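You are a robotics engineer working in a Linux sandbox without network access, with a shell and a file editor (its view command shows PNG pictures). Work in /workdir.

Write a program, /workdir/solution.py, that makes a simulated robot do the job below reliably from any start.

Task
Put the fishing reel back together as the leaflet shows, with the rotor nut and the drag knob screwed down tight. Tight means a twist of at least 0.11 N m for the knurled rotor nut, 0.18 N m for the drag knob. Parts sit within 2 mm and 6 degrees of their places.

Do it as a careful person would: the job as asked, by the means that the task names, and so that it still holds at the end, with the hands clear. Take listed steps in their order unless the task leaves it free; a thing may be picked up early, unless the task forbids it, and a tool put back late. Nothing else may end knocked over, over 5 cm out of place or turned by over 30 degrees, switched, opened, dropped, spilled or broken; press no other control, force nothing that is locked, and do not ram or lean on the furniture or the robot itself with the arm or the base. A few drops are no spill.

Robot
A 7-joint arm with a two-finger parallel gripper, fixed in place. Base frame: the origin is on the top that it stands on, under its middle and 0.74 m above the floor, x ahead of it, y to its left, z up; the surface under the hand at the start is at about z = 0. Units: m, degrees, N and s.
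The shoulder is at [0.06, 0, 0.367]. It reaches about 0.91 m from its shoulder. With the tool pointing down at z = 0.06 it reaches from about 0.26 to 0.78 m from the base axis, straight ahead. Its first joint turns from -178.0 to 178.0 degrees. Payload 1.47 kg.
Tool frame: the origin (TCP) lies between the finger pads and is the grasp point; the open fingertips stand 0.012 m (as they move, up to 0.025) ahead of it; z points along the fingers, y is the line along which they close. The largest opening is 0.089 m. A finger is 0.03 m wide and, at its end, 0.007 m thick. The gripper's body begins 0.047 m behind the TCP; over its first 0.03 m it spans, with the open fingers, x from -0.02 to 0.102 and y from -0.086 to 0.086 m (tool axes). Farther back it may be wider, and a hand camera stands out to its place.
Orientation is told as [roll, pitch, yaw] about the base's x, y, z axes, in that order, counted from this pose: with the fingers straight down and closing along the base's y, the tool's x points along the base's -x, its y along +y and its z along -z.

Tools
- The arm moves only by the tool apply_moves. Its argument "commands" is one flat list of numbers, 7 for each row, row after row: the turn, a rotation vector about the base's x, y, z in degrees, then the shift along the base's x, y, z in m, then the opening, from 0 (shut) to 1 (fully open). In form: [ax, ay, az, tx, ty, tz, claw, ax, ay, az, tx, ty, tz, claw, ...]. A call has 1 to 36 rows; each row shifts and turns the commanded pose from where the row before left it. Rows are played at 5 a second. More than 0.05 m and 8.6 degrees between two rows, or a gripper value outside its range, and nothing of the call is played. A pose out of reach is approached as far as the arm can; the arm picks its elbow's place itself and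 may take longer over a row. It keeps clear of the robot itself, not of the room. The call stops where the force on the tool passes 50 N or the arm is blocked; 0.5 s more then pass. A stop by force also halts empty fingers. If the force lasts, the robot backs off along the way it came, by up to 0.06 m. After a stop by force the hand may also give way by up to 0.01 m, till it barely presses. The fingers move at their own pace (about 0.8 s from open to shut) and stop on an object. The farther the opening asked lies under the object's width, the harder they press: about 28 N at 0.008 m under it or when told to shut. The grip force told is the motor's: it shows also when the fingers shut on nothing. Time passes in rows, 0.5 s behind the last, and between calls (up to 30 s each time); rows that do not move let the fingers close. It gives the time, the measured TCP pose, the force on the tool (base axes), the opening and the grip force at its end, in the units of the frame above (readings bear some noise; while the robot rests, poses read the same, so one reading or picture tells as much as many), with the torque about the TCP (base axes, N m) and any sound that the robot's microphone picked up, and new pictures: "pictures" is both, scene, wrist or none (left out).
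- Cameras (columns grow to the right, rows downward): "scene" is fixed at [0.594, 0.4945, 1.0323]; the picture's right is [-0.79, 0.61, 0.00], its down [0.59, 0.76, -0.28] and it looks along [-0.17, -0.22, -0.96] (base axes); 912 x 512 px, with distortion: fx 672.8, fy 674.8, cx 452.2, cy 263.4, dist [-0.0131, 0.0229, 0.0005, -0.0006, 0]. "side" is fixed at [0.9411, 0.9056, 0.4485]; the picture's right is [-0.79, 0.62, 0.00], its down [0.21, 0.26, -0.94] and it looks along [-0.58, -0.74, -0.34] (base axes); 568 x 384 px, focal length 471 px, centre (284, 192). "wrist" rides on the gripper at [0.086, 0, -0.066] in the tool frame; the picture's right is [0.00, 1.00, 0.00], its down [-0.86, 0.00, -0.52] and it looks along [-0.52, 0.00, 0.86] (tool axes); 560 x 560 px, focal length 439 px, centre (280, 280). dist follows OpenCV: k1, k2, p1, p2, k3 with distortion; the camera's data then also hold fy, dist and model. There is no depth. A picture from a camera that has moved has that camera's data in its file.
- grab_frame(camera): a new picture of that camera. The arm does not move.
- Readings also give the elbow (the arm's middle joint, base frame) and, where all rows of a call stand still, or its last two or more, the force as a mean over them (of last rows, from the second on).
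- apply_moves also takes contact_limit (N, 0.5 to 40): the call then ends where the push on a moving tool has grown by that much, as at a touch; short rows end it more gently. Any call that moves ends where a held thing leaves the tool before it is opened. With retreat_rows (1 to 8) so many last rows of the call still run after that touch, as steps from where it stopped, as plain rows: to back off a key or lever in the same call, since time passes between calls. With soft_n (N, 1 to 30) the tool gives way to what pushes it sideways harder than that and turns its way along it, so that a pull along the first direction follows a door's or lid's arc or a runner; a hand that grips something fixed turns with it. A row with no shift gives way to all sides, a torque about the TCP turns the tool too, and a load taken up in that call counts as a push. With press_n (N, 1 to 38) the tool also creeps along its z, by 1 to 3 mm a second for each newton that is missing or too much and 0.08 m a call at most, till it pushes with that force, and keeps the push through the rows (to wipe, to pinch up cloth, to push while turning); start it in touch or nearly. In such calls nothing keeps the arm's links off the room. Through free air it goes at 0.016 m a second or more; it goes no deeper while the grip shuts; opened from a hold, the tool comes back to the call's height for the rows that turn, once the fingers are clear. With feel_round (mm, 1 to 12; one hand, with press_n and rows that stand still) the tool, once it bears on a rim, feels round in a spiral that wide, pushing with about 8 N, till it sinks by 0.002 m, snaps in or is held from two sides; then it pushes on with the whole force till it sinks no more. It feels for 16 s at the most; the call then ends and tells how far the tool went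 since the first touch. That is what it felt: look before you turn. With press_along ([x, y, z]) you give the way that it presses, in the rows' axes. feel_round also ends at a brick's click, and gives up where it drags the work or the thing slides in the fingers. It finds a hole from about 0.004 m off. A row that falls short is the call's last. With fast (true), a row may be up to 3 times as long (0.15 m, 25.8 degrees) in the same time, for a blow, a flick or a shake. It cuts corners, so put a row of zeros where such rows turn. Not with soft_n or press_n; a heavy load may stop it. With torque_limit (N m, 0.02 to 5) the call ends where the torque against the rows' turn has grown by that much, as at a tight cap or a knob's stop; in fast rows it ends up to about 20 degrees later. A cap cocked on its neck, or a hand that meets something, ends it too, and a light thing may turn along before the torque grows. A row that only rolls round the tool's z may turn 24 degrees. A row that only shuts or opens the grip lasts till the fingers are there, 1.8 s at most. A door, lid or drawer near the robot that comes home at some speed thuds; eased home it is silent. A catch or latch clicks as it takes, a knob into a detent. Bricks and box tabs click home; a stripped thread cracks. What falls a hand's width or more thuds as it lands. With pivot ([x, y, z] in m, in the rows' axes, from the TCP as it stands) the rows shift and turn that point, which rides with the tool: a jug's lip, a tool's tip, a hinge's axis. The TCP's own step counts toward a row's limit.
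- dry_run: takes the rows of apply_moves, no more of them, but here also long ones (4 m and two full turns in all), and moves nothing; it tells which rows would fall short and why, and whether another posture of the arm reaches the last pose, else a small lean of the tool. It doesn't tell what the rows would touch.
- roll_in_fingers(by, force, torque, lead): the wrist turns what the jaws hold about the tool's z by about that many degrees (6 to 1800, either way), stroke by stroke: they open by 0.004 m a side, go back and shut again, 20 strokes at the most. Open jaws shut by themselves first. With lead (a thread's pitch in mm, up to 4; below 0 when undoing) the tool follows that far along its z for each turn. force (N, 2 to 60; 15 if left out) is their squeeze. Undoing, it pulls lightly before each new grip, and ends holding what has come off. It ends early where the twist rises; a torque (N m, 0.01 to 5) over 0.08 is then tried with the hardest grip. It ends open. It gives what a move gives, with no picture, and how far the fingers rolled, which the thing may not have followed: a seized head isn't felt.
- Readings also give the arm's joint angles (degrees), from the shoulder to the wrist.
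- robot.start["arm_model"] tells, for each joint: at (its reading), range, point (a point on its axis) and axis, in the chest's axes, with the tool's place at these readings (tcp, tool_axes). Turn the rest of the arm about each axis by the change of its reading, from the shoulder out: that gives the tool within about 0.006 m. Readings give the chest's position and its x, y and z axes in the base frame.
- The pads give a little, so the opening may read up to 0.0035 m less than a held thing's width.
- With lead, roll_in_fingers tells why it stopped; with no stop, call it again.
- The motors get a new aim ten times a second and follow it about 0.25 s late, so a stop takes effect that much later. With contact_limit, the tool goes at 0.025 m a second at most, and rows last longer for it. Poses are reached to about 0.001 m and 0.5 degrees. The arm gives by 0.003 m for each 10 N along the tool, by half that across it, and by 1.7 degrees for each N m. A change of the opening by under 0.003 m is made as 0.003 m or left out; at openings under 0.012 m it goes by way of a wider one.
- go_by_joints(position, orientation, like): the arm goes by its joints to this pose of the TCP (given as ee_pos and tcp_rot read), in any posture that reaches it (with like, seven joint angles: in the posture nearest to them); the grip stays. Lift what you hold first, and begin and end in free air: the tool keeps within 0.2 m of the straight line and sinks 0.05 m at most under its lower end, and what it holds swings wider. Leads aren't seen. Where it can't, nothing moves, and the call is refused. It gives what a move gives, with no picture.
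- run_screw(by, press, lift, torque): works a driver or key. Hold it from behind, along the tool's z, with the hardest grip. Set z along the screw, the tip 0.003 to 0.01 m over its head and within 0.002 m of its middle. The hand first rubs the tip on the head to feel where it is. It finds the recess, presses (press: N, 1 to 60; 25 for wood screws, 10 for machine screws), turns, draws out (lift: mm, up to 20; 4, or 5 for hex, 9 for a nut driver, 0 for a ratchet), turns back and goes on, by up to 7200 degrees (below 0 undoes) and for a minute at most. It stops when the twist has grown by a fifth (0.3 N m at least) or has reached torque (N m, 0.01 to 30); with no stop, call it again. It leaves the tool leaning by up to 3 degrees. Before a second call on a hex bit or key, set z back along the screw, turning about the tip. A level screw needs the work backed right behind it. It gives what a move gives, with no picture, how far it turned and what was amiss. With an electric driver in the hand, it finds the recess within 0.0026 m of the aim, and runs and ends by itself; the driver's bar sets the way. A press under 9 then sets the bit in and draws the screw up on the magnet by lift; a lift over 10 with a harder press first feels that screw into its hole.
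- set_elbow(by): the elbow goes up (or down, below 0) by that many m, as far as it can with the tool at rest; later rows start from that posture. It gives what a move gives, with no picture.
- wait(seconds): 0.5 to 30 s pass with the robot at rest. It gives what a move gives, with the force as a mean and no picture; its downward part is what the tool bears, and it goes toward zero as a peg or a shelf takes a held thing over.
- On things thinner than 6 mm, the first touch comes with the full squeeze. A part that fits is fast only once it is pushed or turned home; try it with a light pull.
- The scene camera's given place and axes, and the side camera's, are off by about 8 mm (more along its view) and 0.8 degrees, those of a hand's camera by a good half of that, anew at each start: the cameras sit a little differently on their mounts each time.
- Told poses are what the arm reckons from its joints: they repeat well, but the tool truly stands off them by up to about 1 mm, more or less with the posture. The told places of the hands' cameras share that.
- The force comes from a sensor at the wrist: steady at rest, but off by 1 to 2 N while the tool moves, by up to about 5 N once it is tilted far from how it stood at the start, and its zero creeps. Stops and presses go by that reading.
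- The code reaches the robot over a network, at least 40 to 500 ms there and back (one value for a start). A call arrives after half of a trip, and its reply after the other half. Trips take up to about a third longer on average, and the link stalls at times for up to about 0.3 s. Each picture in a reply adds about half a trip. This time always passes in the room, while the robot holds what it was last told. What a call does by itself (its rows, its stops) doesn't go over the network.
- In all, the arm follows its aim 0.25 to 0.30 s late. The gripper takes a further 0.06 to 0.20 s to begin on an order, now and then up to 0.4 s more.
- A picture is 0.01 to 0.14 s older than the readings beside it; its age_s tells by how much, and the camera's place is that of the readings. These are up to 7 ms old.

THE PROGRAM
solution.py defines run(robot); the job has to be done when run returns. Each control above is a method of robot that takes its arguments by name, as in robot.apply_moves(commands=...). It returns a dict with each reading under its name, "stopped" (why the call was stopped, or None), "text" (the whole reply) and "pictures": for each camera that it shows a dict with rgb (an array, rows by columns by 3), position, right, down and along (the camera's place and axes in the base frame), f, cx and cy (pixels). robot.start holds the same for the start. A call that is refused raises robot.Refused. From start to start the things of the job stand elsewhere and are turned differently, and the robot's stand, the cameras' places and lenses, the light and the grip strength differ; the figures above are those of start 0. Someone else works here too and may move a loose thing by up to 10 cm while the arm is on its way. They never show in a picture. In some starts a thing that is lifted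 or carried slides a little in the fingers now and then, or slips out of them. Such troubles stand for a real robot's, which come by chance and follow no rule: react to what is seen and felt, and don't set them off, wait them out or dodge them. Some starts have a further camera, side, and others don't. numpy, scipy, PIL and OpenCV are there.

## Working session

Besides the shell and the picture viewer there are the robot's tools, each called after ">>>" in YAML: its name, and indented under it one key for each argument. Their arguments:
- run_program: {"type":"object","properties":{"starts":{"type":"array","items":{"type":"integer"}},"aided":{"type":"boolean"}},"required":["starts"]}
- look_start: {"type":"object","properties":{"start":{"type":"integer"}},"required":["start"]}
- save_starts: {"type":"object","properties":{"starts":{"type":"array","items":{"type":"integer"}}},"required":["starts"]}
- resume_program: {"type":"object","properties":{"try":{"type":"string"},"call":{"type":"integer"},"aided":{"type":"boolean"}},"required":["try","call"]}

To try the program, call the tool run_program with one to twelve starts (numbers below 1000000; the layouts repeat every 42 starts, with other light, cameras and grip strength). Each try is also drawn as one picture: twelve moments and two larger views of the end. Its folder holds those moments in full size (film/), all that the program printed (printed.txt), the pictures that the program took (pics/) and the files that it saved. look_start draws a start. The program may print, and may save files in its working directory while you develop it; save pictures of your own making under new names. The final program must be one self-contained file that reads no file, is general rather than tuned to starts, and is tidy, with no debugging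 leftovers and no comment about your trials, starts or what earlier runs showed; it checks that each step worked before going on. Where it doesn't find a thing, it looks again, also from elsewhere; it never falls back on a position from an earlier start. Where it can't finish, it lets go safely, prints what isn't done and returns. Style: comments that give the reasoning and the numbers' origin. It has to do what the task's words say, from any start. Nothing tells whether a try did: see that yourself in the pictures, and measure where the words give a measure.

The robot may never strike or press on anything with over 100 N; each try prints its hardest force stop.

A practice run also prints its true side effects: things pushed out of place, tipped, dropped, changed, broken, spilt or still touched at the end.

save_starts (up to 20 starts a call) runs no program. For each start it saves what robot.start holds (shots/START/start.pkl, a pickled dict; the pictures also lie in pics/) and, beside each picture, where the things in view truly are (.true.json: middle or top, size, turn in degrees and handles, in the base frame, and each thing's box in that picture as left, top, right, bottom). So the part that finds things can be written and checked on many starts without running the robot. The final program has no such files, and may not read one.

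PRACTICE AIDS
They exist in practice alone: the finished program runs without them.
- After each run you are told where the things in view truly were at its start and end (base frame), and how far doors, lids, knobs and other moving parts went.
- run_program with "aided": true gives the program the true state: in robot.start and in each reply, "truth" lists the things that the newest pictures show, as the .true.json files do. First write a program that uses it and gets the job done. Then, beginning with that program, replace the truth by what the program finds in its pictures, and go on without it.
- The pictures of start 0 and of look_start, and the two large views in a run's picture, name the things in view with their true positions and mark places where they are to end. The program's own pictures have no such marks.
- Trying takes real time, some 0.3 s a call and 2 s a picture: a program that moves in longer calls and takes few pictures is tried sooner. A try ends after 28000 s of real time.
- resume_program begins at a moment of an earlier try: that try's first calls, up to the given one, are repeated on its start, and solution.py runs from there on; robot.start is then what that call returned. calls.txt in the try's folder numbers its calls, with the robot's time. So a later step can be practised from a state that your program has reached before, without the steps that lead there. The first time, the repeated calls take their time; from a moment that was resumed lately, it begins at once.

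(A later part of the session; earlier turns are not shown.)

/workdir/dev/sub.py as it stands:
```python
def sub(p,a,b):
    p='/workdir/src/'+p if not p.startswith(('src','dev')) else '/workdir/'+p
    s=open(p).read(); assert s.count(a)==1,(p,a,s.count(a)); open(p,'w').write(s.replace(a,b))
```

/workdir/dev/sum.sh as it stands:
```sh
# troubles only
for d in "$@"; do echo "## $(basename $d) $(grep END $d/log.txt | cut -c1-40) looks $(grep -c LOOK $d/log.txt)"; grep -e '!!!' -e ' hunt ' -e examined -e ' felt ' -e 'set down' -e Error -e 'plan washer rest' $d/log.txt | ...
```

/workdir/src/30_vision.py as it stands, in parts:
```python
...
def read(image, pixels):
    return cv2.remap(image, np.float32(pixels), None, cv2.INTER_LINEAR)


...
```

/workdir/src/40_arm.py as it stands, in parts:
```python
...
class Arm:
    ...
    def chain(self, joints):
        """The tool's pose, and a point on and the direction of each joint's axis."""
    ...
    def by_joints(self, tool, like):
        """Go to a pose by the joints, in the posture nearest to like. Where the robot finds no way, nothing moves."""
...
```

>>> resume_program:
  try: "046_start227"
  call: 158

```text
start 227: the program ran to its end; ended at 412 s after 8 calls; force stops 0; side effects: reel knob is still touched; picture: runs/052_start227/film.png
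truly, at the start (base frame, m): reel rotor middle [0.337, 0.043, 0.021], turned 106.0 degrees; click gear middle [0.733, 0.104, 0.004], turned 134.0 degrees; reel spool middle [0.386, 0.223, 0.023], turned 134.0 degrees; fiber drag washer middle [0.714, 0.271, 0.02], turned 172.0 degrees; steel drag washer middle [0.765, 0.264, 0.02], turned 172.0 degrees; knurled rotor nut middle [0.593, 0.202, 0.006], turned -17.0 degrees; drag knob middle [0.264, -0.091, 0.011], turned 0.0 degrees
truly, at the end (base frame, m): reel rotor middle [0.478, 0.085, 0.113], turned -168.0 degrees; reel spool middle [0.48, 0.076, 0.124], turned 113.0 degrees; steel drag washer middle [0.48, 0.076, 0.139], turned 125.0 degrees; drag knob middle [0.387, -0.137, 0.305], turned -49.0 degrees; leaflet middle [0.647, -0.179, 0.133], turned -153.0 degrees
 385.5 start <271.5 -91.8 81.1 y-196.0 lean 0.4> [-71.5 26 62.7 154.7 118.3 -26.2 -116.1] 0.0405
 395.3 rows None <619.6 -318.5 461.0 y-226.0 lean 64.5> [-85 23 78 110 78 -30 -57] [-67 10 52 113 73 -19 -42]
 399.7 rows None <694.4 -212.6 623.2 y-109.4 tilt 89.4> [-67 10 52 113 0 -30 0] [-82 21 79 112 20 -32 -30]
 404.2 rows None <697.8 -73.7 443.9 y-184.4 lean 47.7> [-82 21 79 112 0 20 0] [-74 13 69 111 20 21 -14]
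 408.6 rows None <568.8 -44.6 332.2 y-185.9 lean 12.6> [-74 13 69 111 0 60 0] [-67 10 60 112 4 60 -3]
 410.2 by joints <479.4 -93.4 326.3 y-215.0 lean 0.0> <479.4 -93.5 326.5 y-215.1 lean 0.1> [-45 -5 30 125 2 61 19] [-42 -8 29 125 5 62 19] None
 411.6 by joints <390.2 -143.2 320.0 y-244.0 lean 0.0> <390.7 -143.3 319.9 y-243.7 lean 0.1> [-23 -21 0 139 0 62 41] [-23 -21 -0 139 -0 62 40] None
 411.6 straightened <390.7 -143.3 319.9 y-243.7 lean 0.1> [-23 -21 -0 139 -0 62 40]
 411.6 end <390.7 -143.3 319.9 y-243.7 lean 0.1> [-22.9 -20.7 -0.5 138.8 -0.1 61.8 40.4] 0.0405
```

```bash
cd /workdir && ls src dev && grep -n "def unflip" -A30 src/40_arm.py && grep -n "def by_joints" -A45 src/40_arm.py && grep -n "unflip" -B25 -A10 src/55_scout.py
```

```text
dev:
base.py
cal.py
cal14.pkl
cases.pkl
cases.py
casts.pkl
check.py
col0.py
dims.py
drop.py
dropdata.py
e1.py
e2.py
e3.py
eng.py
final.sh
hooks.py
inhand.py
inject.py
lab1.py
lab2.py
lab3.py
lab4.py
lab5.py
landed.py
last.sh
lastview.py
lib.py
lint.py
log.sh
m.png
m1.py
m2.png
m2.py
m3.py
m4.py
mk.sh
mont.py
moved.py
reels.pkl
sheet.py
sheet0.png
sheet12.png
sheet24.png
sheet36.png
slides.py
slips.py
state.py
sub.py
sum.sh
t1.py
t10.py
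t11.py
t12.py
t13.py
t14.py
t15.py
t2.py
t3.py
t4.py
t5.py
t6.py
t6b.py
t7.py
t8.py
t9.py
tidy_v1.py
truth.py

src:
00_head.py
10_geom.py
20_things.py
30_vision.py
35_edges.py
40_arm.py
50_plan.py
55_scout.py
60_job.py
238:    def unflip(self):
239-        """Turn a wrist that has flipped over back again. The hand swings out along the forearm and hardly sinks."""
240-        start = self.joints
241-        change = np.r_[np.zeros(4), -180 * np.sign(start[4]), -2 * start[5], -180 * np.sign(start[6])]
242-        for like in start + np.linspace(0.25, 1, 4)[:, None] * change:
243-            self.by_joints(self.chain(like)[0], like)
215:    def by_joints(self, tool, like):
216-        """Go to a pose by the joints, in the posture nearest to like. Where the robot finds no way, nothing moves."""
217-        angles = Rotation.from_matrix(tool.R @ DOWN).as_euler('xyz', degrees=True)
218-        try:
219-            self.reading = self.robot.go_by_joints(position=tool.p.tolist(), orientation=angles.tolist(),
220-                                                   like=like.tolist())
221-        except self.robot.Refused:
222-            dev('by joints REFUSED', tool, np.round(like), traceback.format_exc()[-70:])  #DEV
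223-            return
224-        self.aim = tool if norm(self.pose.p - tool.p) < 3 * MM else self.pose
225-        dev('by joints', tool, self.pose, np.round(like), np.round(self.joints), self.reading['stopped'])  #DEV
226-
227-    def swing(self, goal):
228-        """Go to a pose by the joints, into the posture with the elbow up. An elbow that stands
229-        far out to the side comes up in stages, else the hand would dip on the way."""
230-        start, end, origin = self.joints, self.posture(goal), self.aim
231-        count = 0 if end is None else 1 + int(abs(start[2]) // (20 if goal is origin else 40))
232-        for stage in range(1, count + 1):
233-            like, via = start + (end - start) * stage / count, goal
234-            if stage < count and goal is not origin:
235-                via = tool_at(origin.p + (goal.p - origin.p) * stage / count, yaw_of(self.chain(like)[0]))
236-            self.by_joints(via, like)
237-
238-    def unflip(self):
239-        """Turn a wrist that has flipped over back again. The hand swings out along the forearm and hardly sinks."""
240-        start = self.joints
241-        change = np.r_[np.zeros(4), -180 * np.sign(start[4]), -2 * start[5], -180 * np.sign(start[6])]
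242-        for like in start + np.linspace(0.25, 1, 4)[:, None] * change:
243-            self.by_joints(self.chain(like)[0], like)
36-                self.arm.must(self.arm.play(path))
37-                return goal
38-        return None
39-
40-    def peer(self, tools):
41-        """A picture from the first of some poses to which there is a way; None if the arm doesn't get there."""
42-        try:
43-            return self.look() if self.go(tools) else None
44-        except Trouble:
45-            self.straighten()
46-            return None
47-
48-    def straighten(self, load=None):
49-        """The arm picks its elbow's place itself, and that drifts. High over the bench,
50-        bring it back to the posture that the plans reckon with."""
51-        arm = self.arm
52-        for _ in range(3):
53-            high = arm.aim.at_height(0.32)
54-            stopped = arm.play(self.plan.route(self.plan.easier(high), load) or arm.line(arm.aim, high, 0.03))
55-            if not stopped or abs(arm.joints[6]) < 170:
56-                break
57-            arm.move(arm.aim.turned(about_z(30 * np.sign(arm.joints[6])), (0, 0, 0)))      # off the last joint's end
58-        if abs(arm.joints[4]) > 90:
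59-            high = self.plan.easier(high.turned(about_z(arm.joints[6] / 3), (0, 0, 0)))
60-            arm.move(high)
61:            arm.unflip()
62-        arm.swing(self.plan.easier(high))
63-        dev('straightened', arm.pose, np.round(arm.reading['joint angles']))  #DEV
64-
65-    def bearings(self):
66-        """Headings at which to look for the reel: where the scene camera points, then where
67-        it seems to show the reel, then to both sides, though not so far as to come near the wall."""
68-        scene, foot = View(self.arm.robot.start['pictures']['scene']), self.arm.foot
69-        centre = scene.on_level(scene.c, 0)
70-        yield heading(centre - foot)
71-        yield from (heading(pose.p - foot) for score, pose in search(scene, REEL, centre, 0.5, []) if score > 0.5)
```

```bash
cd /workdir && cat dev/lab5.py; cat dev/sub.py; cat dev/mk.sh; cat dev/final.sh; cat dev/hooks.py
```

```text
def run(robot):
    job = Job(robot); dev_begin(job); arm = job.arm
    try:
        nut = arm.pose.p[1] > 0
        reel = upright((.3496, .273, 0), 134) if nut else upright((.479, .076, 0), 101)
        job.places.update({REEL: reel, LEAFLET: reel @ Pose((-.22, 0, 0))})
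        dev('start', arm.pose, arm.joints, arm.width)
        if arm.pose.p[2] > 0.12:
            arm.opening = arm.width; arm.swing(arm.aim)
            for z in (0.08, 0.03, 0.08, 0.137):
                arm.move(arm.aim.at_height(z), 0.005); dev('z', arm.pose, arm.joints)
        else:
            arm.opening = arm.width - 0.012
            job.scout.straighten((NUT if nut else KNOB, Pose((0, 0, 0.026), DOWN)))
            dev('end', arm.pose, arm.joints, arm.width)
    finally:
        print('\n'.join(_D['lines']))

def unflip(self):
    start = self.joints
    ways = [np.r_[start[:4], w] for w in ((start[4] / 2, -30, start[6] / 2), (0, -30, 0), (0, 20, 0), (0, 60, 0))]
    for like in ways:
        if self.pose.p[1] > 0:
            self.by_joints(self.chain(like)[0], like)
        else:
            now = self.joints; like = np.r_[now[:4], like[4:]]
            s = self.play([self.chain(j)[0] for j in np.linspace(now, like, 20)[1:]])
            dev('rows', s, self.pose, np.round(like), np.round(self.joints))
Arm.unflip = unflip
def sub(p,a,b):
    p='/workdir/src/'+p if not p.startswith(('src','dev')) else '/workdir/'+p
    s=open(p).read(); assert s.count(a)==1,(p,a,s.count(a)); open(p,'w').write(s.replace(a,b))
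cd /workdir; cat src/*.py $@ > solution.py; python3 -m pyflakes solution.py 2>/dev/null; python3 -c "import ast;ast.parse(open('solution.py').read())"; wc -l solution.py
cd /workdir; cat src/*.py | grep -v '#DEV' > solution.py; python3 -m pyflakes solution.py 2>/dev/null; python3 -c "import ast;ast.parse(open('solution.py').read())"; wc -l solution.py; grep -n -i -e 'dev' solution.py


import pickle, time, traceback
_D = dict(lines=[], views=[], job=None, t0=time.time())
def _f(x):
    if isinstance(x, Pose):
        t = f' tilt {x.tilt:.1f}' if 0.05 < x.tilt < 90 else (f' lean {180 - x.tilt:.1f}' if x.tilt >= 90 else '')
        return '<%.1f %.1f %.1f y%.1f%s>' % (*(x.p * 1000), yaw_of(x) if x.tilt >= 90 else x.yaw, t)
    if isinstance(x, (float, np.floating)): return f'{x:.4g}'
    if isinstance(x, (np.ndarray, list, tuple)): return '[' + ' '.join(_f(y) for y in x) + ']'
    if isinstance(x, str): return x[:140]
    return str(x)
def dev(*a):
    _D['lines'].append('%6.1f ' % _D['job'].arm.reading['time_s'] + ' '.join(_f(x) for x in a))
def dev_begin(job):
    _D['job'] = job; play = job.arm.play
    def guarded(*a, **k):
        if job.arm.reading['time_s'] > 2600 or time.time() - _D["t0"] > 4500: raise RuntimeError('watchdog')
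        r = play(*a, **k)
        t = job.arm.reading['text']
        for l in t.split('\n'):
            if 'sound' in l.lower() or 'heard' in l.lower(): dev('SOUND', l)
        return r
    job.arm.play = guarded
def dev_view(scout, view):
    arm = scout.arm; P = lambda p: (p.p, p.R)
    _D['views'].append(dict(told=P(view.told), mount=P(scout.mount), tool=P(arm.pose), width=arm.width, t=arm.reading['time_s'],
                            places={m.name: P(p) for m, p in scout.places.items()}, truth=arm.reading.get('truth'), held=_D['job'].held and P(_D['job'].held)))
    dev('LOOK', len(_D['views']) - 1, arm.pose, np.round(arm.reading['joint angles']))
def dev_end():
    dev('END real', time.time() - _D['t0'], 'cpu', time.process_time())
    open('log.txt', 'w').write('\n'.join(_D['lines']) + '\n' + traceback.format_exc())
    pickle.dump(_D['views'], open('views.pkl', 'wb'))
def dev_offset(): return np.zeros(3)
def dev_text(arm): _D['lines'].append('   TEXT ' + arm.reading['text'][:600].replace('\n', ' | '))
```

```bash
cd /workdir && python3 - <<'E'
exec(open('dev/sub.py').read())
sub('40_arm.py', '''        """Turn a wrist that has flipped over back again. The hand swings out along the forearm and hardly sinks."""
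        start = self.joints
        change = np.r_[np.zeros(4), -180 * np.sign(start[4]), -2 * start[5], -180 * np.sign(start[6])]
        for like in start + np.linspace(0.25, 1, 4)[:, None] * change:
            self.by_joints(self.chain(like)[0], like)
''','''        """Turn a wrist that has flipped over back again: its two rolling joints unwind, then it bends the
        other way. The hand swings out along the forearm and hardly sinks. No stage ends with the wrist
        straight, where the joints can't be told apart."""
        start = self.joints
        side = np.sign(start[5])
        for wrist in ((start[4] / 2, 30 * side, start[6] / 2), (0, 30 * side, 0), (0, 20, 0), (0, 60, 0)):
            like = np.r_[start[:4], wrist]
            self.by_joints(self.chain(like)[0], like)
''')
E
sh dev/mk.sh dev/hooks.py
```

```text
1974 solution.py
```

>>> run_program:
  starts: [227,228,229,230,231,232,233,234,235,236,237,238]

```text
start 227: the program ran to its end; ended at 619 s after 288 calls; force stops 0; side effects: none; picture: runs/053_start227/film.png
truly, at the start (base frame, m): reel rotor middle [0.337, 0.043, 0.021], turned 106.0 degrees; click gear middle [0.733, 0.104, 0.004], turned 134.0 degrees; reel spool middle [0.386, 0.223, 0.023], turned 134.0 degrees; fiber drag washer middle [0.714, 0.271, 0.02], turned 172.0 degrees; steel drag washer middle [0.765, 0.264, 0.02], turned 172.0 degrees; knurled rotor nut middle [0.593, 0.202, 0.006], turned -17.0 degrees; drag knob middle [0.264, -0.091, 0.011], turned 0.0 degrees
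truly, at the end (base frame, m): reel rotor middle [0.478, 0.084, 0.113], turned -169.0 degrees; click gear middle [0.48, 0.076, 0.12], turned -71.0 degrees; reel spool middle [0.479, 0.076, 0.124], turned -88.0 degrees; fiber drag washer middle [0.479, 0.076, 0.136], turned -78.0 degrees; steel drag washer middle [0.479, 0.076, 0.139], turned -77.0 degrees; knurled rotor nut middle [0.479, 0.076, 0.11], turned -20.0 degrees; drag knob middle [0.479, 0.076, 0.152], turned -138.0 degrees; leaflet middle [0.647, -0.179, 0.133], turned -153.0 degrees; washer rest middle [0.74, 0.268, 0.009], turned 172.0 degrees

start 228: the program ran to its end; ended at 656 s after 286 calls; force stops 0; side effects: none; picture: runs/053_start228/film.png
truly, at the start (base frame, m): reel rotor middle [0.574, -0.139, 0.021], turned -43.0 degrees; click gear middle [0.737, 0.066, 0.004], turned 23.0 degrees; reel spool middle [0.622, -0.047, 0.023], turned -180.0 degrees; fiber drag washer middle [0.746, -0.114, 0.02], turned 176.0 degrees; steel drag washer middle [0.797, -0.117, 0.02], turned 176.0 degrees; knurled rotor nut middle [0.298, 0.034, 0.006], turned -118.0 degrees; drag knob middle [0.386, 0.072, 0.011], turned -169.0 degrees
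truly, at the end (base frame, m): reel rotor middle [0.454, -0.056, 0.113], turned 166.0 degrees; click gear middle [0.451, -0.065, 0.12], turned 171.0 degrees; reel spool middle [0.452, -0.064, 0.124], turned -20.0 degrees; fiber drag washer middle [0.452, -0.064, 0.136], turned 42.0 degrees; steel drag washer middle [0.452, -0.065, 0.139], turned 34.0 degrees; knurled rotor nut middle [0.452, -0.065, 0.11], turned -146.0 degrees; drag knob middle [0.452, -0.065, 0.152], turned 3.0 degrees; leaflet middle [0.514, -0.312, 0.133], turned 168.0 degrees; washer rest middle [0.771, -0.115, 0.009], turned 176.0 degrees

start 229: the program ran to its end; ended at 682 s after 294 calls; force stops 0; side effects: none; picture: runs/053_start229/film.png
truly, at the start (base frame, m): reel rotor middle [0.482, -0.47, 0.021], turned 168.0 degrees; click gear middle [0.186, -0.497, 0.004], turned -10.0 degrees; reel spool middle [0.237, -0.446, 0.023], turned 145.0 degrees; fiber drag washer middle [0.125, -0.306, 0.02], turned -33.0 degrees; steel drag washer middle [0.082, -0.278, 0.02], turned -33.0 degrees; knurled rotor nut middle [0.123, -0.412, 0.006], turned 57.0 degrees; drag knob middle [0.575, -0.541, 0.011], turned -140.0 degrees; leaflet middle [0.566, -0.233, 0.133], turned -32.0 degrees
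truly, at the end (base frame, m): reel rotor middle [0.329, -0.409, 0.113], turned -42.0 degrees; click gear middle [0.336, -0.402, 0.12], turned 172.0 degrees; reel spool middle [0.335, -0.402, 0.124], turned -11.0 degrees; fiber drag washer middle [0.335, -0.402, 0.136], turned 165.0 degrees; steel drag washer middle [0.335, -0.402, 0.139], turned -172.0 degrees; knurled rotor nut middle [0.335, -0.402, 0.11], turned 75.0 degrees; drag knob middle [0.335, -0.402, 0.152], turned 48.0 degrees; leaflet middle [0.566, -0.233, 0.133], turned -32.0 degrees; washer rest middle [0.104, -0.292, 0.009], turned -33.0 degrees

start 230: the program ran to its end; ended at 783 s after 313 calls; force stops 0; side effects: none; picture: runs/053_start230/film.png
truly, at the start (base frame, m): reel rotor middle [0.412, -0.273, 0.021], turned 45.0 degrees; click gear middle [0.407, -0.118, 0.004], turned -25.0 degrees; reel spool middle [0.614, -0.235, 0.023], turned -8.0 degrees; fiber drag washer middle [0.344, -0.122, 0.02], turned 17.0 degrees; steel drag washer middle [0.295, -0.136, 0.02], turned 17.0 degrees; knurled rotor nut middle [0.406, -0.069, 0.006], turned -145.0 degrees; drag knob middle [0.799, -0.148, 0.011], turned 84.0 degrees; washer rest middle [0.32, -0.129, 0.009], turned 17.0 degrees
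truly, at the end (base frame, m): reel rotor middle [0.518, -0.133, 0.113], turned 8.0 degrees; click gear middle [0.517, -0.124, 0.12], turned 160.0 degrees; reel spool middle [0.517, -0.124, 0.124], turned 129.0 degrees; fiber drag washer middle [0.517, -0.125, 0.136], turned -132.0 degrees; steel drag washer middle [0.517, -0.125, 0.139], turned -153.0 degrees; knurled rotor nut middle [0.517, -0.125, 0.11], turned -106.0 degrees; drag knob middle [0.517, -0.125, 0.152], turned -82.0 degrees; leaflet middle [0.565, 0.143, 0.133], turned 8.0 degrees; washer rest middle [0.32, -0.129, 0.009], turned 17.0 degrees
Trying again: stopped in row 6: the held thing left the tool; the commanded pose is now the measured one.

start 231: the program ran to its end; ended at 742 s after 345 calls; force stops 0; side effects: none; picture: runs/053_start231/film.png
truly, at the start (base frame, m): reel rotor middle [0.357, 0.422, 0.021], turned -119.0 degrees; click gear middle [0.223, 0.388, 0.004], turned 84.0 degrees; reel spool middle [0.228, 0.748, 0.023], turned -68.0 degrees; fiber drag washer middle [0.254, 0.275, 0.02], turned 61.0 degrees; steel drag washer middle [0.229, 0.229, 0.02], turned 61.0 degrees; knurled rotor nut middle [0.116, 0.62, 0.006], turned 30.0 degrees; drag knob middle [0.311, 0.542, 0.011], turned -50.0 degrees; washer rest middle [0.241, 0.252, 0.009], turned 61.0 degrees
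truly, at the end (base frame, m): reel rotor middle [0.219, 0.514, 0.113], turned 86.0 degrees; click gear middle [0.21, 0.514, 0.12], turned -107.0 degrees; reel spool middle [0.21, 0.514, 0.124], turned 83.0 degrees; fiber drag washer middle [0.21, 0.515, 0.136], turned -61.0 degrees; steel drag washer middle [0.211, 0.514, 0.139], turned 30.0 degrees; knurled rotor nut middle [0.211, 0.514, 0.11], turned -8.0 degrees; drag knob middle [0.211, 0.514, 0.152], turned 146.0 degrees; leaflet middle [-0.068, 0.585, 0.133], turned 96.0 degrees; washer rest middle [0.241, 0.252, 0.009], turned 61.0 degrees
Trying again: stopped in row 6: the held thing left the tool; the commanded pose is now the measured one.
Trying again: the steel washer does not go on the shaft.

start 232: the program ran to its end; ended at 733 s after 293 calls; force stops 0; side effects: none; picture: runs/053_start232/film.png
truly, at the start (base frame, m): reel rotor middle [0.312, 0.564, 0.021], turned -177.0 degrees; click gear middle [0.352, 0.266, 0.004], turned -140.0 degrees; reel spool middle [0.365, 0.151, 0.023], turned 128.0 degrees; fiber drag washer middle [0.5, 0.543, 0.02], turned -154.0 degrees; steel drag washer middle [0.547, 0.566, 0.02], turned -154.0 degrees; knurled rotor nut middle [0.189, 0.126, 0.006], turned 112.0 degrees; drag knob middle [0.252, 0.163, 0.011], turned -108.0 degrees
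truly, at the end (base frame, m): reel rotor middle [0.356, 0.376, 0.113], turned -124.0 degrees; click gear middle [0.363, 0.371, 0.12], turned 74.0 degrees; reel spool middle [0.364, 0.371, 0.124], turned -45.0 degrees; fiber drag washer middle [0.363, 0.371, 0.136], turned -36.0 degrees; steel drag washer middle [0.363, 0.372, 0.139], turned -35.0 degrees; knurled rotor nut middle [0.363, 0.372, 0.11], turned 124.0 degrees; drag knob middle [0.363, 0.372, 0.152], turned 102.0 degrees; leaflet middle [0.664, 0.291, 0.133], turned -115.0 degrees; washer rest middle [0.523, 0.555, 0.009], turned -154.0 degrees

start 233: the program ran to its end; ended at 656 s after 308 calls; force stops 0; side effects: none; picture: runs/053_start233/film.png
truly, at the start (base frame, m): reel rotor middle [0.759, -0.025, 0.021], turned 59.0 degrees; click gear middle [0.454, -0.019, 0.004], turned -47.0 degrees; reel spool middle [0.715, 0.096, 0.023], turned -98.0 degrees; fiber drag washer middle [0.35, -0.078, 0.02], turned 40.0 degrees; steel drag washer middle [0.31, -0.111, 0.02], turned 40.0 degrees; knurled rotor nut middle [0.45, 0.035, 0.006], turned -41.0 degrees; drag knob middle [0.789, -0.124, 0.011], turned 131.0 degrees; washer rest middle [0.33, -0.095, 0.009], turned 40.0 degrees
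truly, at the end (base frame, m): reel rotor middle [0.553, -0.037, 0.113], turned 15.0 degrees; click gear middle [0.551, -0.029, 0.12], turned 160.0 degrees; reel spool middle [0.551, -0.029, 0.124], turned 62.0 degrees; fiber drag washer middle [0.55, -0.029, 0.136], turned -132.0 degrees; steel drag washer middle [0.551, -0.029, 0.139], turned -136.0 degrees; knurled rotor nut middle [0.551, -0.029, 0.11], turned 34.0 degrees; drag knob middle [0.551, -0.029, 0.152], turned -24.0 degrees; leaflet middle [0.519, 0.261, 0.133], turned 3.0 degrees; washer rest middle [0.33, -0.095, 0.009], turned 40.0 degrees
Trying again: the fingers missed the spool.

start 234: the program ran to its end; ended at 626 s after 291 calls; force stops 0; side effects: none; picture: runs/053_start234/film.png
truly, at the start (base frame, m): reel rotor middle [0.816, 0.031, 0.021], turned 43.0 degrees; click gear middle [0.459, 0.022, 0.004], turned -94.0 degrees; reel spool middle [0.26, 0.065, 0.023], turned -48.0 degrees; fiber drag washer middle [0.69, -0.134, 0.02], turned -158.0 degrees; steel drag washer middle [0.738, -0.115, 0.02], turned -158.0 degrees; knurled rotor nut middle [0.386, 0.036, 0.006], turned 107.0 degrees; drag knob middle [0.245, -0.052, 0.011], turned -175.0 degrees
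truly, at the end (base frame, m): reel rotor middle [0.455, -0.074, 0.113], turned 175.0 degrees; click gear middle [0.455, -0.082, 0.12], turned 58.0 degrees; reel spool middle [0.455, -0.082, 0.124], turned 104.0 degrees; fiber drag washer middle [0.455, -0.082, 0.136], turned 25.0 degrees; steel drag washer middle [0.455, -0.082, 0.139], turned 31.0 degrees; knurled rotor nut middle [0.455, -0.082, 0.11], turned 35.0 degrees; drag knob middle [0.455, -0.082, 0.152], turned 26.0 degrees; leaflet middle [0.358, -0.365, 0.133], turned 166.0 degrees; washer rest middle [0.714, -0.124, 0.009], turned -158.0 degrees

start 235: the program ran to its end; ended at 793 s after 350 calls; force stops 0; side effects: none; picture: runs/053_start235/film.png
truly, at the start (base frame, m): reel rotor middle [0.49, -0.242, 0.021], turned 99.0 degrees; click gear middle [0.423, -0.04, 0.004], turned -170.0 degrees; reel spool middle [0.598, -0.173, 0.023], turned 38.0 degrees; fiber drag washer middle [0.27, -0.139, 0.02], turned 36.0 degrees; steel drag washer middle [0.228, -0.17, 0.02], turned 36.0 degrees; knurled rotor nut middle [0.414, -0.157, 0.006], turned 132.0 degrees; drag knob middle [0.54, 0.094, 0.011], turned 62.0 degrees; leaflet middle [0.576, 0.275, 0.133], turned 14.0 degrees; washer rest middle [0.249, -0.154, 0.009], turned 36.0 degrees
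truly, at the end (base frame, m): reel rotor middle [0.531, -0.077, 0.113], turned 14.0 degrees; click gear middle [0.528, -0.07, 0.12], turned 49.0 degrees; reel spool middle [0.528, -0.07, 0.124], turned -148.0 degrees; fiber drag washer middle [0.528, -0.07, 0.136], turned -138.0 degrees; steel drag washer middle [0.529, -0.069, 0.139], turned -133.0 degrees; knurled rotor nut middle [0.529, -0.069, 0.11], turned 155.0 degrees; drag knob middle [0.529, -0.069, 0.152], turned -75.0 degrees; leaflet middle [0.576, 0.275, 0.133], turned 14.0 degrees; washer rest middle [0.249, -0.154, 0.009], turned 36.0 degrees
Trying again: the click gear has slipped out.
Trying again: stopped in row 6: the held thing left the tool; the commanded pose is now the measured one.
Trying again: the fingers missed the drag knob.
Trying again: the fingers met something on the way down.

start 236: the program ran to its end; ended at 301 s after 97 calls; force stops 0; side effects: none; picture: runs/053_start236/film.png
truly, at the start (base frame, m): reel rotor middle [0.51, 0.422, 0.021], turned 77.0 degrees; click gear middle [0.372, 0.482, 0.004], turned -146.0 degrees; reel spool middle [0.216, 0.275, 0.023], turned 96.0 degrees; fiber drag washer middle [0.544, 0.557, 0.02], turned -156.0 degrees; steel drag washer middle [0.592, 0.578, 0.02], turned -156.0 degrees; knurled rotor nut middle [0.014, 0.24, 0.006], turned -138.0 degrees; drag knob middle [0.305, 0.18, 0.011], turned 16.0 degrees
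truly, at the end (base frame, m): reel rotor middle [0.351, 0.342, 0.113], turned -136.0 degrees; click gear middle [0.372, 0.482, 0.004], turned -146.0 degrees; reel spool middle [0.216, 0.275, 0.023], turned 96.0 degrees; fiber drag washer middle [0.544, 0.557, 0.02], turned -156.0 degrees; steel drag washer middle [0.592, 0.578, 0.02], turned -156.0 degrees; knurled rotor nut middle [-0.039, 0.192, 0.006], turned -136.0 degrees; drag knob middle [0.305, 0.18, 0.011], turned 16.0 degrees; leaflet middle [0.674, 0.19, 0.133], turned -135.0 degrees; washer rest middle [0.568, 0.568, 0.009], turned -156.0 degrees
Trying again: the fingers missed the rotor nut.
Stopped: the rotor nut is not to be seen. Not done: rotor nut, click gear, spool, fibre washer, steel washer, drag knob.

start 237: the program ran to its end; ended at 716 s after 330 calls; force stops 0; side effects: none; picture: runs/053_start237/film.png
truly, at the start (base frame, m): reel rotor middle [0.352, 0.017, 0.021], turned 54.0 degrees; click gear middle [0.554, -0.209, 0.004], turned -6.0 degrees; reel spool middle [0.523, -0.118, 0.023], turned -33.0 degrees; fiber drag washer middle [0.602, -0.333, 0.02], turned 126.0 degrees; steel drag washer middle [0.633, -0.375, 0.02], turned 126.0 degrees; knurled rotor nut middle [0.32, -0.301, 0.006], turned 70.0 degrees; drag knob middle [0.272, 0.136, 0.011], turned -39.0 degrees
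truly, at the end (base frame, m): reel rotor middle [0.375, -0.121, 0.113], turned 137.0 degrees; click gear middle [0.369, -0.128, 0.12], turned 152.0 degrees; reel spool middle [0.369, -0.127, 0.124], turned 111.0 degrees; fiber drag washer middle [0.368, -0.127, 0.136], turned -120.0 degrees; steel drag washer middle [0.369, -0.127, 0.139], turned -125.0 degrees; knurled rotor nut middle [0.369, -0.127, 0.11], turned 85.0 degrees; drag knob middle [0.369, -0.127, 0.152], turned 72.0 degrees; leaflet middle [0.201, -0.399, 0.133], turned 131.0 degrees; washer rest middle [0.617, -0.354, 0.009], turned 126.0 degrees
Trying again: the fingers missed the rotor.

start 238: the program ran to its end; ended at 598 s after 289 calls; force stops 0; side effects: none; picture: runs/053_start238/film.png
truly, at the start (base frame, m): reel rotor middle [0.625, 0.03, 0.021], turned 96.0 degrees; click gear middle [0.747, -0.076, 0.004], turned -172.0 degrees; reel spool middle [0.319, -0.003, 0.023], turned 110.0 degrees; fiber drag washer middle [0.782, -0.151, 0.02], turned 142.0 degrees; steel drag washer middle [0.823, -0.183, 0.02], turned 142.0 degrees; knurled rotor nut middle [0.294, -0.076, 0.006], turned -91.0 degrees; drag knob middle [0.278, 0.149, 0.011], turned -120.0 degrees
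truly, at the end (base frame, m): reel rotor middle [0.495, -0.04, 0.113], turned 165.0 degrees; click gear middle [0.493, -0.048, 0.12], turned -13.0 degrees; reel spool middle [0.493, -0.048, 0.124], turned -94.0 degrees; fiber drag washer middle [0.493, -0.048, 0.136], turned -90.0 degrees; steel drag washer middle [0.493, -0.048, 0.139], turned -88.0 degrees; knurled rotor nut middle [0.493, -0.048, 0.11], turned -76.0 degrees; drag knob middle [0.493, -0.048, 0.152], turned 44.0 degrees; leaflet middle [0.393, -0.321, 0.133], turned 180.0 degrees; washer rest middle [0.802, -0.167, 0.009], turned 142.0 degrees
```

```bash
cd /workdir && tail -n 70 runs/053_start236/log.txt | cut -c1-190; N=14 sh dev/sum.sh runs/053* | cut -c1-200 | head -80
```

```text
 137.3 notice click gear 0.9085 <372.5 481.5 -0.0 y0.0>
 137.3 notice fibre washer 0.9646 <544.9 556.2 18.0 y24.1>
 137.3 notice steel washer 0.9626 <592.5 577.2 18.0 y24.1>
 141.4 LOOK 15 <571.8 577.6 143.0 y-131.4 lean 20.1> [63 65 -28 58 34 43 -15]
 149.3 LOOK 16 <538.6 556.9 127.6 y38.4 lean 19.9> [51 54 -1 76 -6 31 -164]
 149.3 examined rotor nut 2 0.4933 <587.8 562.2 20.2 y-65.7 lean 90.0> [590.1 557.2 20.15]
 158.6 LOOK 17 <527.4 557.9 142.7 y-129.7 lean 20.1> [70 55 -28 78 37 35 -21]
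 166.5 LOOK 18 <542.4 556.6 127.2 y38.2 lean 20.1> [50 55 -0 75 -7 31 -163]
 166.5 examined rotor nut 2 0.4989 <579.0 595.5 12.5 y14.2 tilt 88.4> [581.6 590.6 12.69]
 175.9 LOOK 19 <586.6 547.4 143.4 y-133.6 lean 19.8> [64 63 -30 64 37 41 -18]
 182.2 LOOK 20 <497.0 554.3 127.5 y-12.5 lean 20.1> [69 58 -20 69 -3 48 -106]
 182.2 examined rotor nut 2 0.4557 <532.0 575.5 13.3 y-155.2 tilt 84.9> [532.6 570 13.78]
 182.2 hunt rotor nut [285.7 264.5 -0.09977] 0.32
 190.0 LOOK 21 <287.8 267.8 222.7 y-130.6 lean 19.9> [88 -31 -47 164 -50 26 35]
 190.0 notice spool 0.9264 <216.3 274.0 -0.0 y-0.0>
 190.0 notice drag knob 0.8695 <305.1 178.6 -0.0 y16.2>
 190.0 hunt rotor nut [428.2 404.8 -0.09977] 0.32
 195.9 by joints <293.7 273.9 320.0 y-130.6 lean 0.0> <293.5 273.8 319.6 y-130.4 lean 0.0> [76 -26 -23 138 -12 64 10] [74 -22 -22 139 -9 62 8] None
 197.3 by joints <293.7 273.9 320.0 y-130.5 lean 0.0> <293.5 273.8 320.0 y-130.4 lean 0.1> [50 -21 0 139 0 62 -0] [50 -21 -1 139 -0 62 0] None
 197.3 straightened <293.5 273.8 320.0 y-130.4 lean 0.1> [50 -21 -1 139 -0 62 0]
 201.7 LOOK 22 <430.8 407.1 222.4 y-132.2 lean 20.1> [48 13 -0 128 1 20 -1]
 201.7 notice click gear 0.9441 <372.2 481.1 -0.0 y0.0>
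 206.9 LOOK 23 <534.5 518.7 135.0 y-132.7 lean 20.0> [48 47 -0 88 0 25 -0]
 213.4 LOOK 24 <527.6 570.6 122.8 y-13.4 lean 19.9> [51 67 10 50 -33 60 -96]
 213.4 examined rotor nut 2 0.493 <546.6 539.5 0.9 y-113.7 tilt 66.5> [547.6 534.5 3.124]
 213.4 hunt rotor nut [251.7 441.5 -0.09977] 0.32
 221.0 LOOK 25 <253.2 444.7 222.7 y-113.5 lean 20.0> [58 2 9 141 -1 16 0]
 221.0 notice spool 0.8752 <216.7 274.2 -0.0 y-0.0>
 221.0 notice click gear 0.9519 <372.5 481.6 -0.0 y-0.0>
 221.0 hunt rotor nut [180 245.9 6.072e-14] 0.25
 229.4 LOOK 26 <190.0 246.3 153.5 y3.8 lean 20.2> [55 -6 -2 156 21 46 -148]
 229.4 notice spool 0.8961 <216.1 274.6 -0.0 y-0.0>
 229.4 notice drag knob 0.9287 <304.6 179.3 -0.0 y16.6>
 229.4 hunt rotor nut [158.7 279.9 10.35] 0.25
 234.4 LOOK 27 <165.1 272.3 164.2 y-49.4 lean 19.8> [61 -18 1 168 42 29 -105]
 234.4 notice spool 0.8737 <216.3 274.3 -0.0 y-0.0>
 234.4 hunt rotor nut [528.2 529.5 10.35] 0.25
 242.4 LOOK 28 <521.3 521.7 164.1 y-131.5 lean 20.0> [64 44 -18 89 24 29 -15]
 242.4 notice washer rest 0.9251 <568.2 566.4 -0.0 y23.8>
 242.4 notice click gear 0.9192 <372.4 481.3 -0.0 y-0.0>
 242.4 notice fibre washer 0.9681 <544.6 556.0 18.0 y24.1>
 242.4 notice steel washer 0.9607 <592.2 577.0 18.0 y24.1>
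 242.4 hunt rotor nut [213.2 52.94 -0.09977] 0.36
 252.1 LOOK 29 <204.7 60.6 261.4 y-40.9 lean 20.1> [33 -62 -30 169 -8 80 -117]
 252.1 notice spool 0.8424 <215.5 275.5 -0.0 y-0.0>
 252.1 notice drag knob 0.8464 <304.2 180.1 -0.0 y15.2>
 252.1 hunt rotor nut [37.89 231.1 -0.09977] 0.36
 261.3 LOOK 30 <28.2 330.5 241.7 y-84.6 lean 0.1> [59 -24 37 151 19 50 -15]
 261.3 hunt rotor nut [640.9 473.7 -0.09977] 0.36
 265.9 by joints <25.7 358.3 320.0 y-84.5 lean 0.0> <25.6 358.1 320.3 y-84.7 lean 0.1> [95 -21 0 139 0 62 0] [93 -21 2 139 1 62 -1] None
 265.9 straightened <25.6 358.1 320.3 y-84.7 lean 0.1> [93 -21 2 139 1 62 -1]
 278.7 LOOK 31 <650.3 480.9 262.1 y-140.7 lean 20.1> [48 51 -16 61 16 50 -7]
 278.7 notice washer rest 0.8135 <568.0 566.4 -0.0 y23.8>
 278.7 notice fibre washer 0.8029 <544.6 555.9 18.0 y24.1>
 278.7 notice steel washer 0.8675 <592.0 576.9 18.0 y24.1>
 278.7 hunt rotor nut [465.6 651.9 -0.09977] 0.36
 285.1 LOOK 32 <471.7 661.2 261.6 y-122.1 lean 20.0> [63 56 -10 50 10 54 -4]
 285.1 notice washer rest 0.9326 <568.4 567.1 -0.0 y23.7>
 285.1 notice click gear 0.9382 <372.5 481.7 -0.0 y-0.0>
 285.1 notice fibre washer 0.9111 <544.7 556.5 18.0 y24.1>
 285.1 notice steel washer 0.8715 <592.3 577.4 18.0 y24.1>
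 287.2 LOOK 33 <471.7 661.2 261.6 y-122.1 lean 20.0> [63 56 -10 50 10 54 -4]
 287.2 on shaft rotor nut [0 -0.05 -0.05 -0.05 -0.05] 0 0 <356.9 334.6 109.9 y134.5>
 293.1 LOOK 34 <352.5 346.7 217.5 y-71.7 lean 0.2> [57 6 -7 129 1 45 -59]
 293.1 on shaft rotor nut [0.31 0.31 0.27 0.24 0.21] -0.8298 0.3116 <357.1 334.7 109.5 y134.5>
 297.5 LOOK 35 <344.9 336.8 218.0 y-11.5 lean 0.1> [53 4 -3 132 0 44 -119]
 297.5 on shaft rotor nut [0.35 0.33 0.33 0.27 0.28] -0.8343 0.3455 <356.9 334.5 109.7 y134.5>
 297.5 !!! GIVE UP the rotor nut is not to be seen
 300.4 END real 341.3 cpu 55.5
NoneType: None
## 053_start227  618.7 END real 952.2 cpu 38.38 looks 30
## 053_start228  656.3 END real 966.7 cpu 36.96 looks 30
## 053_start229  682.0 END real 1035 cpu 37.78 looks 30
## 053_start230  782.7 END real 1134 cpu 49.34 looks 35
 340.8 !!! TROUBLE stopped in row 6: the held thing left the tool; the commanded pose is now the measured one <613.6 -234.9 92.1 y-210.1 lean 0.1> 0.0
 342.2 hunt spool [614.1 -235.1 0] 0.32
 358.7 examined spool 2 0.8415 <595.7 -235.2 -0.6 y0.0> [595.7 -235.2 21.94]
## 053_start231  741.8 END real 1091 cpu 62.79 looks 40
 102.0 !!! TROUBLE stopped in row 6: the held thing left the tool; the commanded pose is now the measured one <149.4 588.3 91.2 y-95.9 lean 0.1> 0.008
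 103.0 hunt rotor nut [149.2 589.8 0] 0.32
 116.9 examined rotor nut 2 0.8332 <136.9 602.5 -0.1 y-0.0> [136.9 602.5 5.412]
 310.8 felt <209.8 510.8 112.1 y11.0 tilt 0.5> [-0.6 0.1 1.1] 0.0203
 405.7 !!! TROUBLE the steel washer does not go on the shaft <210.7 513.9 191.9 y-109.2 lean 0.1> 0.0229
 415.4 set down steel washer <133.6 352.4 17.7 y-110.5 tilt 56.2> <148.4 349.0 27.7 y-12.1 lean 56.1> None
 420.5 hunt steel washer [133.6 352.4 17.7] 0.32
 452.1 examined steel washer 2 0.9117 <128.6 353.0 0.2 y0.0> [128.6 353 1.661]
 486.1 hunt drag knob [317.6 537.1 -1.006e-13] 0.25
## 053_start232  732.7 END real 1095 cpu 37.8 looks 30
## 053_start233  656.3 END real 980.4 cpu 41.41 looks 34
 283.1 !!! TROUBLE the fingers missed the spool <714.8 96.5 39.8 y-164.6 lean 0.2> 0.046
 286.5 hunt spool [715 95.89 -2.763e-12] 0.32
 300.4 examined spool 2 0.9174 <649.4 77.0 -0.9 y-0.0> [649.4 76.99 21.64]
## 053_start234  626.0 END real 946.8 cpu 39.68 looks 31
 338.9 hunt steel washer [741.2 -108.8 18] 0.25
## 053_start235  793.2 END real 1125 cpu 84.69 looks 46
 250.2 !!! TROUBLE the click gear has slipped out <423.0 -41.0 81.7 y-240.0 lean 0.2> 0.0119
 250.7 hunt click gear [422.9 -41.1 0] 0.32
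 267.8 examined click gear 2 0.825 <422.2 -40.4 0.0 y-0.0> [422.2 -40.39 4.013]
 413.0 !!! TROUBLE stopped in row 6: the held thing left the tool; the commanded pose is now the measured one <540.9 93.0 80.7 y-162.4 lean 0.2> 0.029
 414.3 hunt drag knob [541.6 93.13 0] 0.32
 441.0 examined drag knob 2 0.8547 <542.1 90.1 -0.2 y58.9> [542.1 90.09 10.8]
 461.6 !!! TROUBLE the fingers missed the drag knob <542.3 89.8 25.6 y-166.2 lean 0.2> 0.0297
 465.2 hunt drag knob [542.1 90.09 8.945e-16] 0.32
 489.1 examined drag knob 2 0.7919 <483.3 77.4 -0.7 y57.6> [483.3 77.39 10.29]
 505.9 !!! TROUBLE the fingers met something on the way down <483.0 78.0 32.3 y-182.4 lean 0.1> 0.0508
 509.0 hunt drag knob [483.3 77.39 1.193e-15] 0.32
 531.9 examined drag knob 2 0.7761 <483.2 77.7 -1.6 y-121.7 tilt 0.2> [483.2 77.63 9.395]
## 053_start236  300.4 END real 341.3 cpu 55.5 looks 36
 102.3 !!! TROUBLE the fingers missed the rotor nut <14.8 242.0 29.3 y-89.8 lean 8.0> 0.0088
 105.9 hunt rotor nut [13.95 238.6 1.578e-14] 0.32
 119.1 hunt rotor nut [157.2 274.5 10.35] 0.25
 129.3 hunt rotor nut [527.8 532.3 10.35] 0.25
 149.3 examined rotor nut 2 0.4933 <587.8 562.2 20.2 y-65.7 lean 90.0> [590.1 557.2 20.15]
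 166.5 examined rotor nut 2 0.4989 <579.0 595.5 12.5 y14.2 tilt 88.4> [581.6 590.6 12.69]
 182.2 examined rotor nut 2 0.4557 <532.0 575.5 13.3 y-155.2 tilt 84.9> [532.6 570 13.78]
 182.2 hunt rotor nut [285.7 264.5 -0.09977] 0.32
 190.0 hunt rotor nut [428.2 404.8 -0.09977] 0.32
 213.4 examined rotor nut 2 0.493 <546.6 539.5 0.9 y-113.7 tilt 66.5> [547.6 534.5 3.124]
 213.4 hunt rotor nut [251.7 441.5 -0.09977] 0.32
 221.0 hunt rotor nut [180 245.9 6.072e-14] 0.25
 229.4 hunt rotor nut [158.7 279.9 10.35] 0.25
 234.4 hunt rotor nut [528.2 529.5 10.35] 0.25
## 053_start237  715.7 END real 1085 cpu 59.66 looks 34
  58.8 !!! TROUBLE the fingers missed the rotor <345.1 20.1 37.0 y-215.7 lean 0.2> 0.0699
  62.2 hunt rotor [345.6 21.08 -1.751e-13] 0.32
  97.7 examined rotor 2 0.8452 <285.9 29.7 -0.3 y-42.0> [285.9 29.68 20.65]
## 053_start238  597.5 END real 926.7 cpu 35.95 looks 30
```

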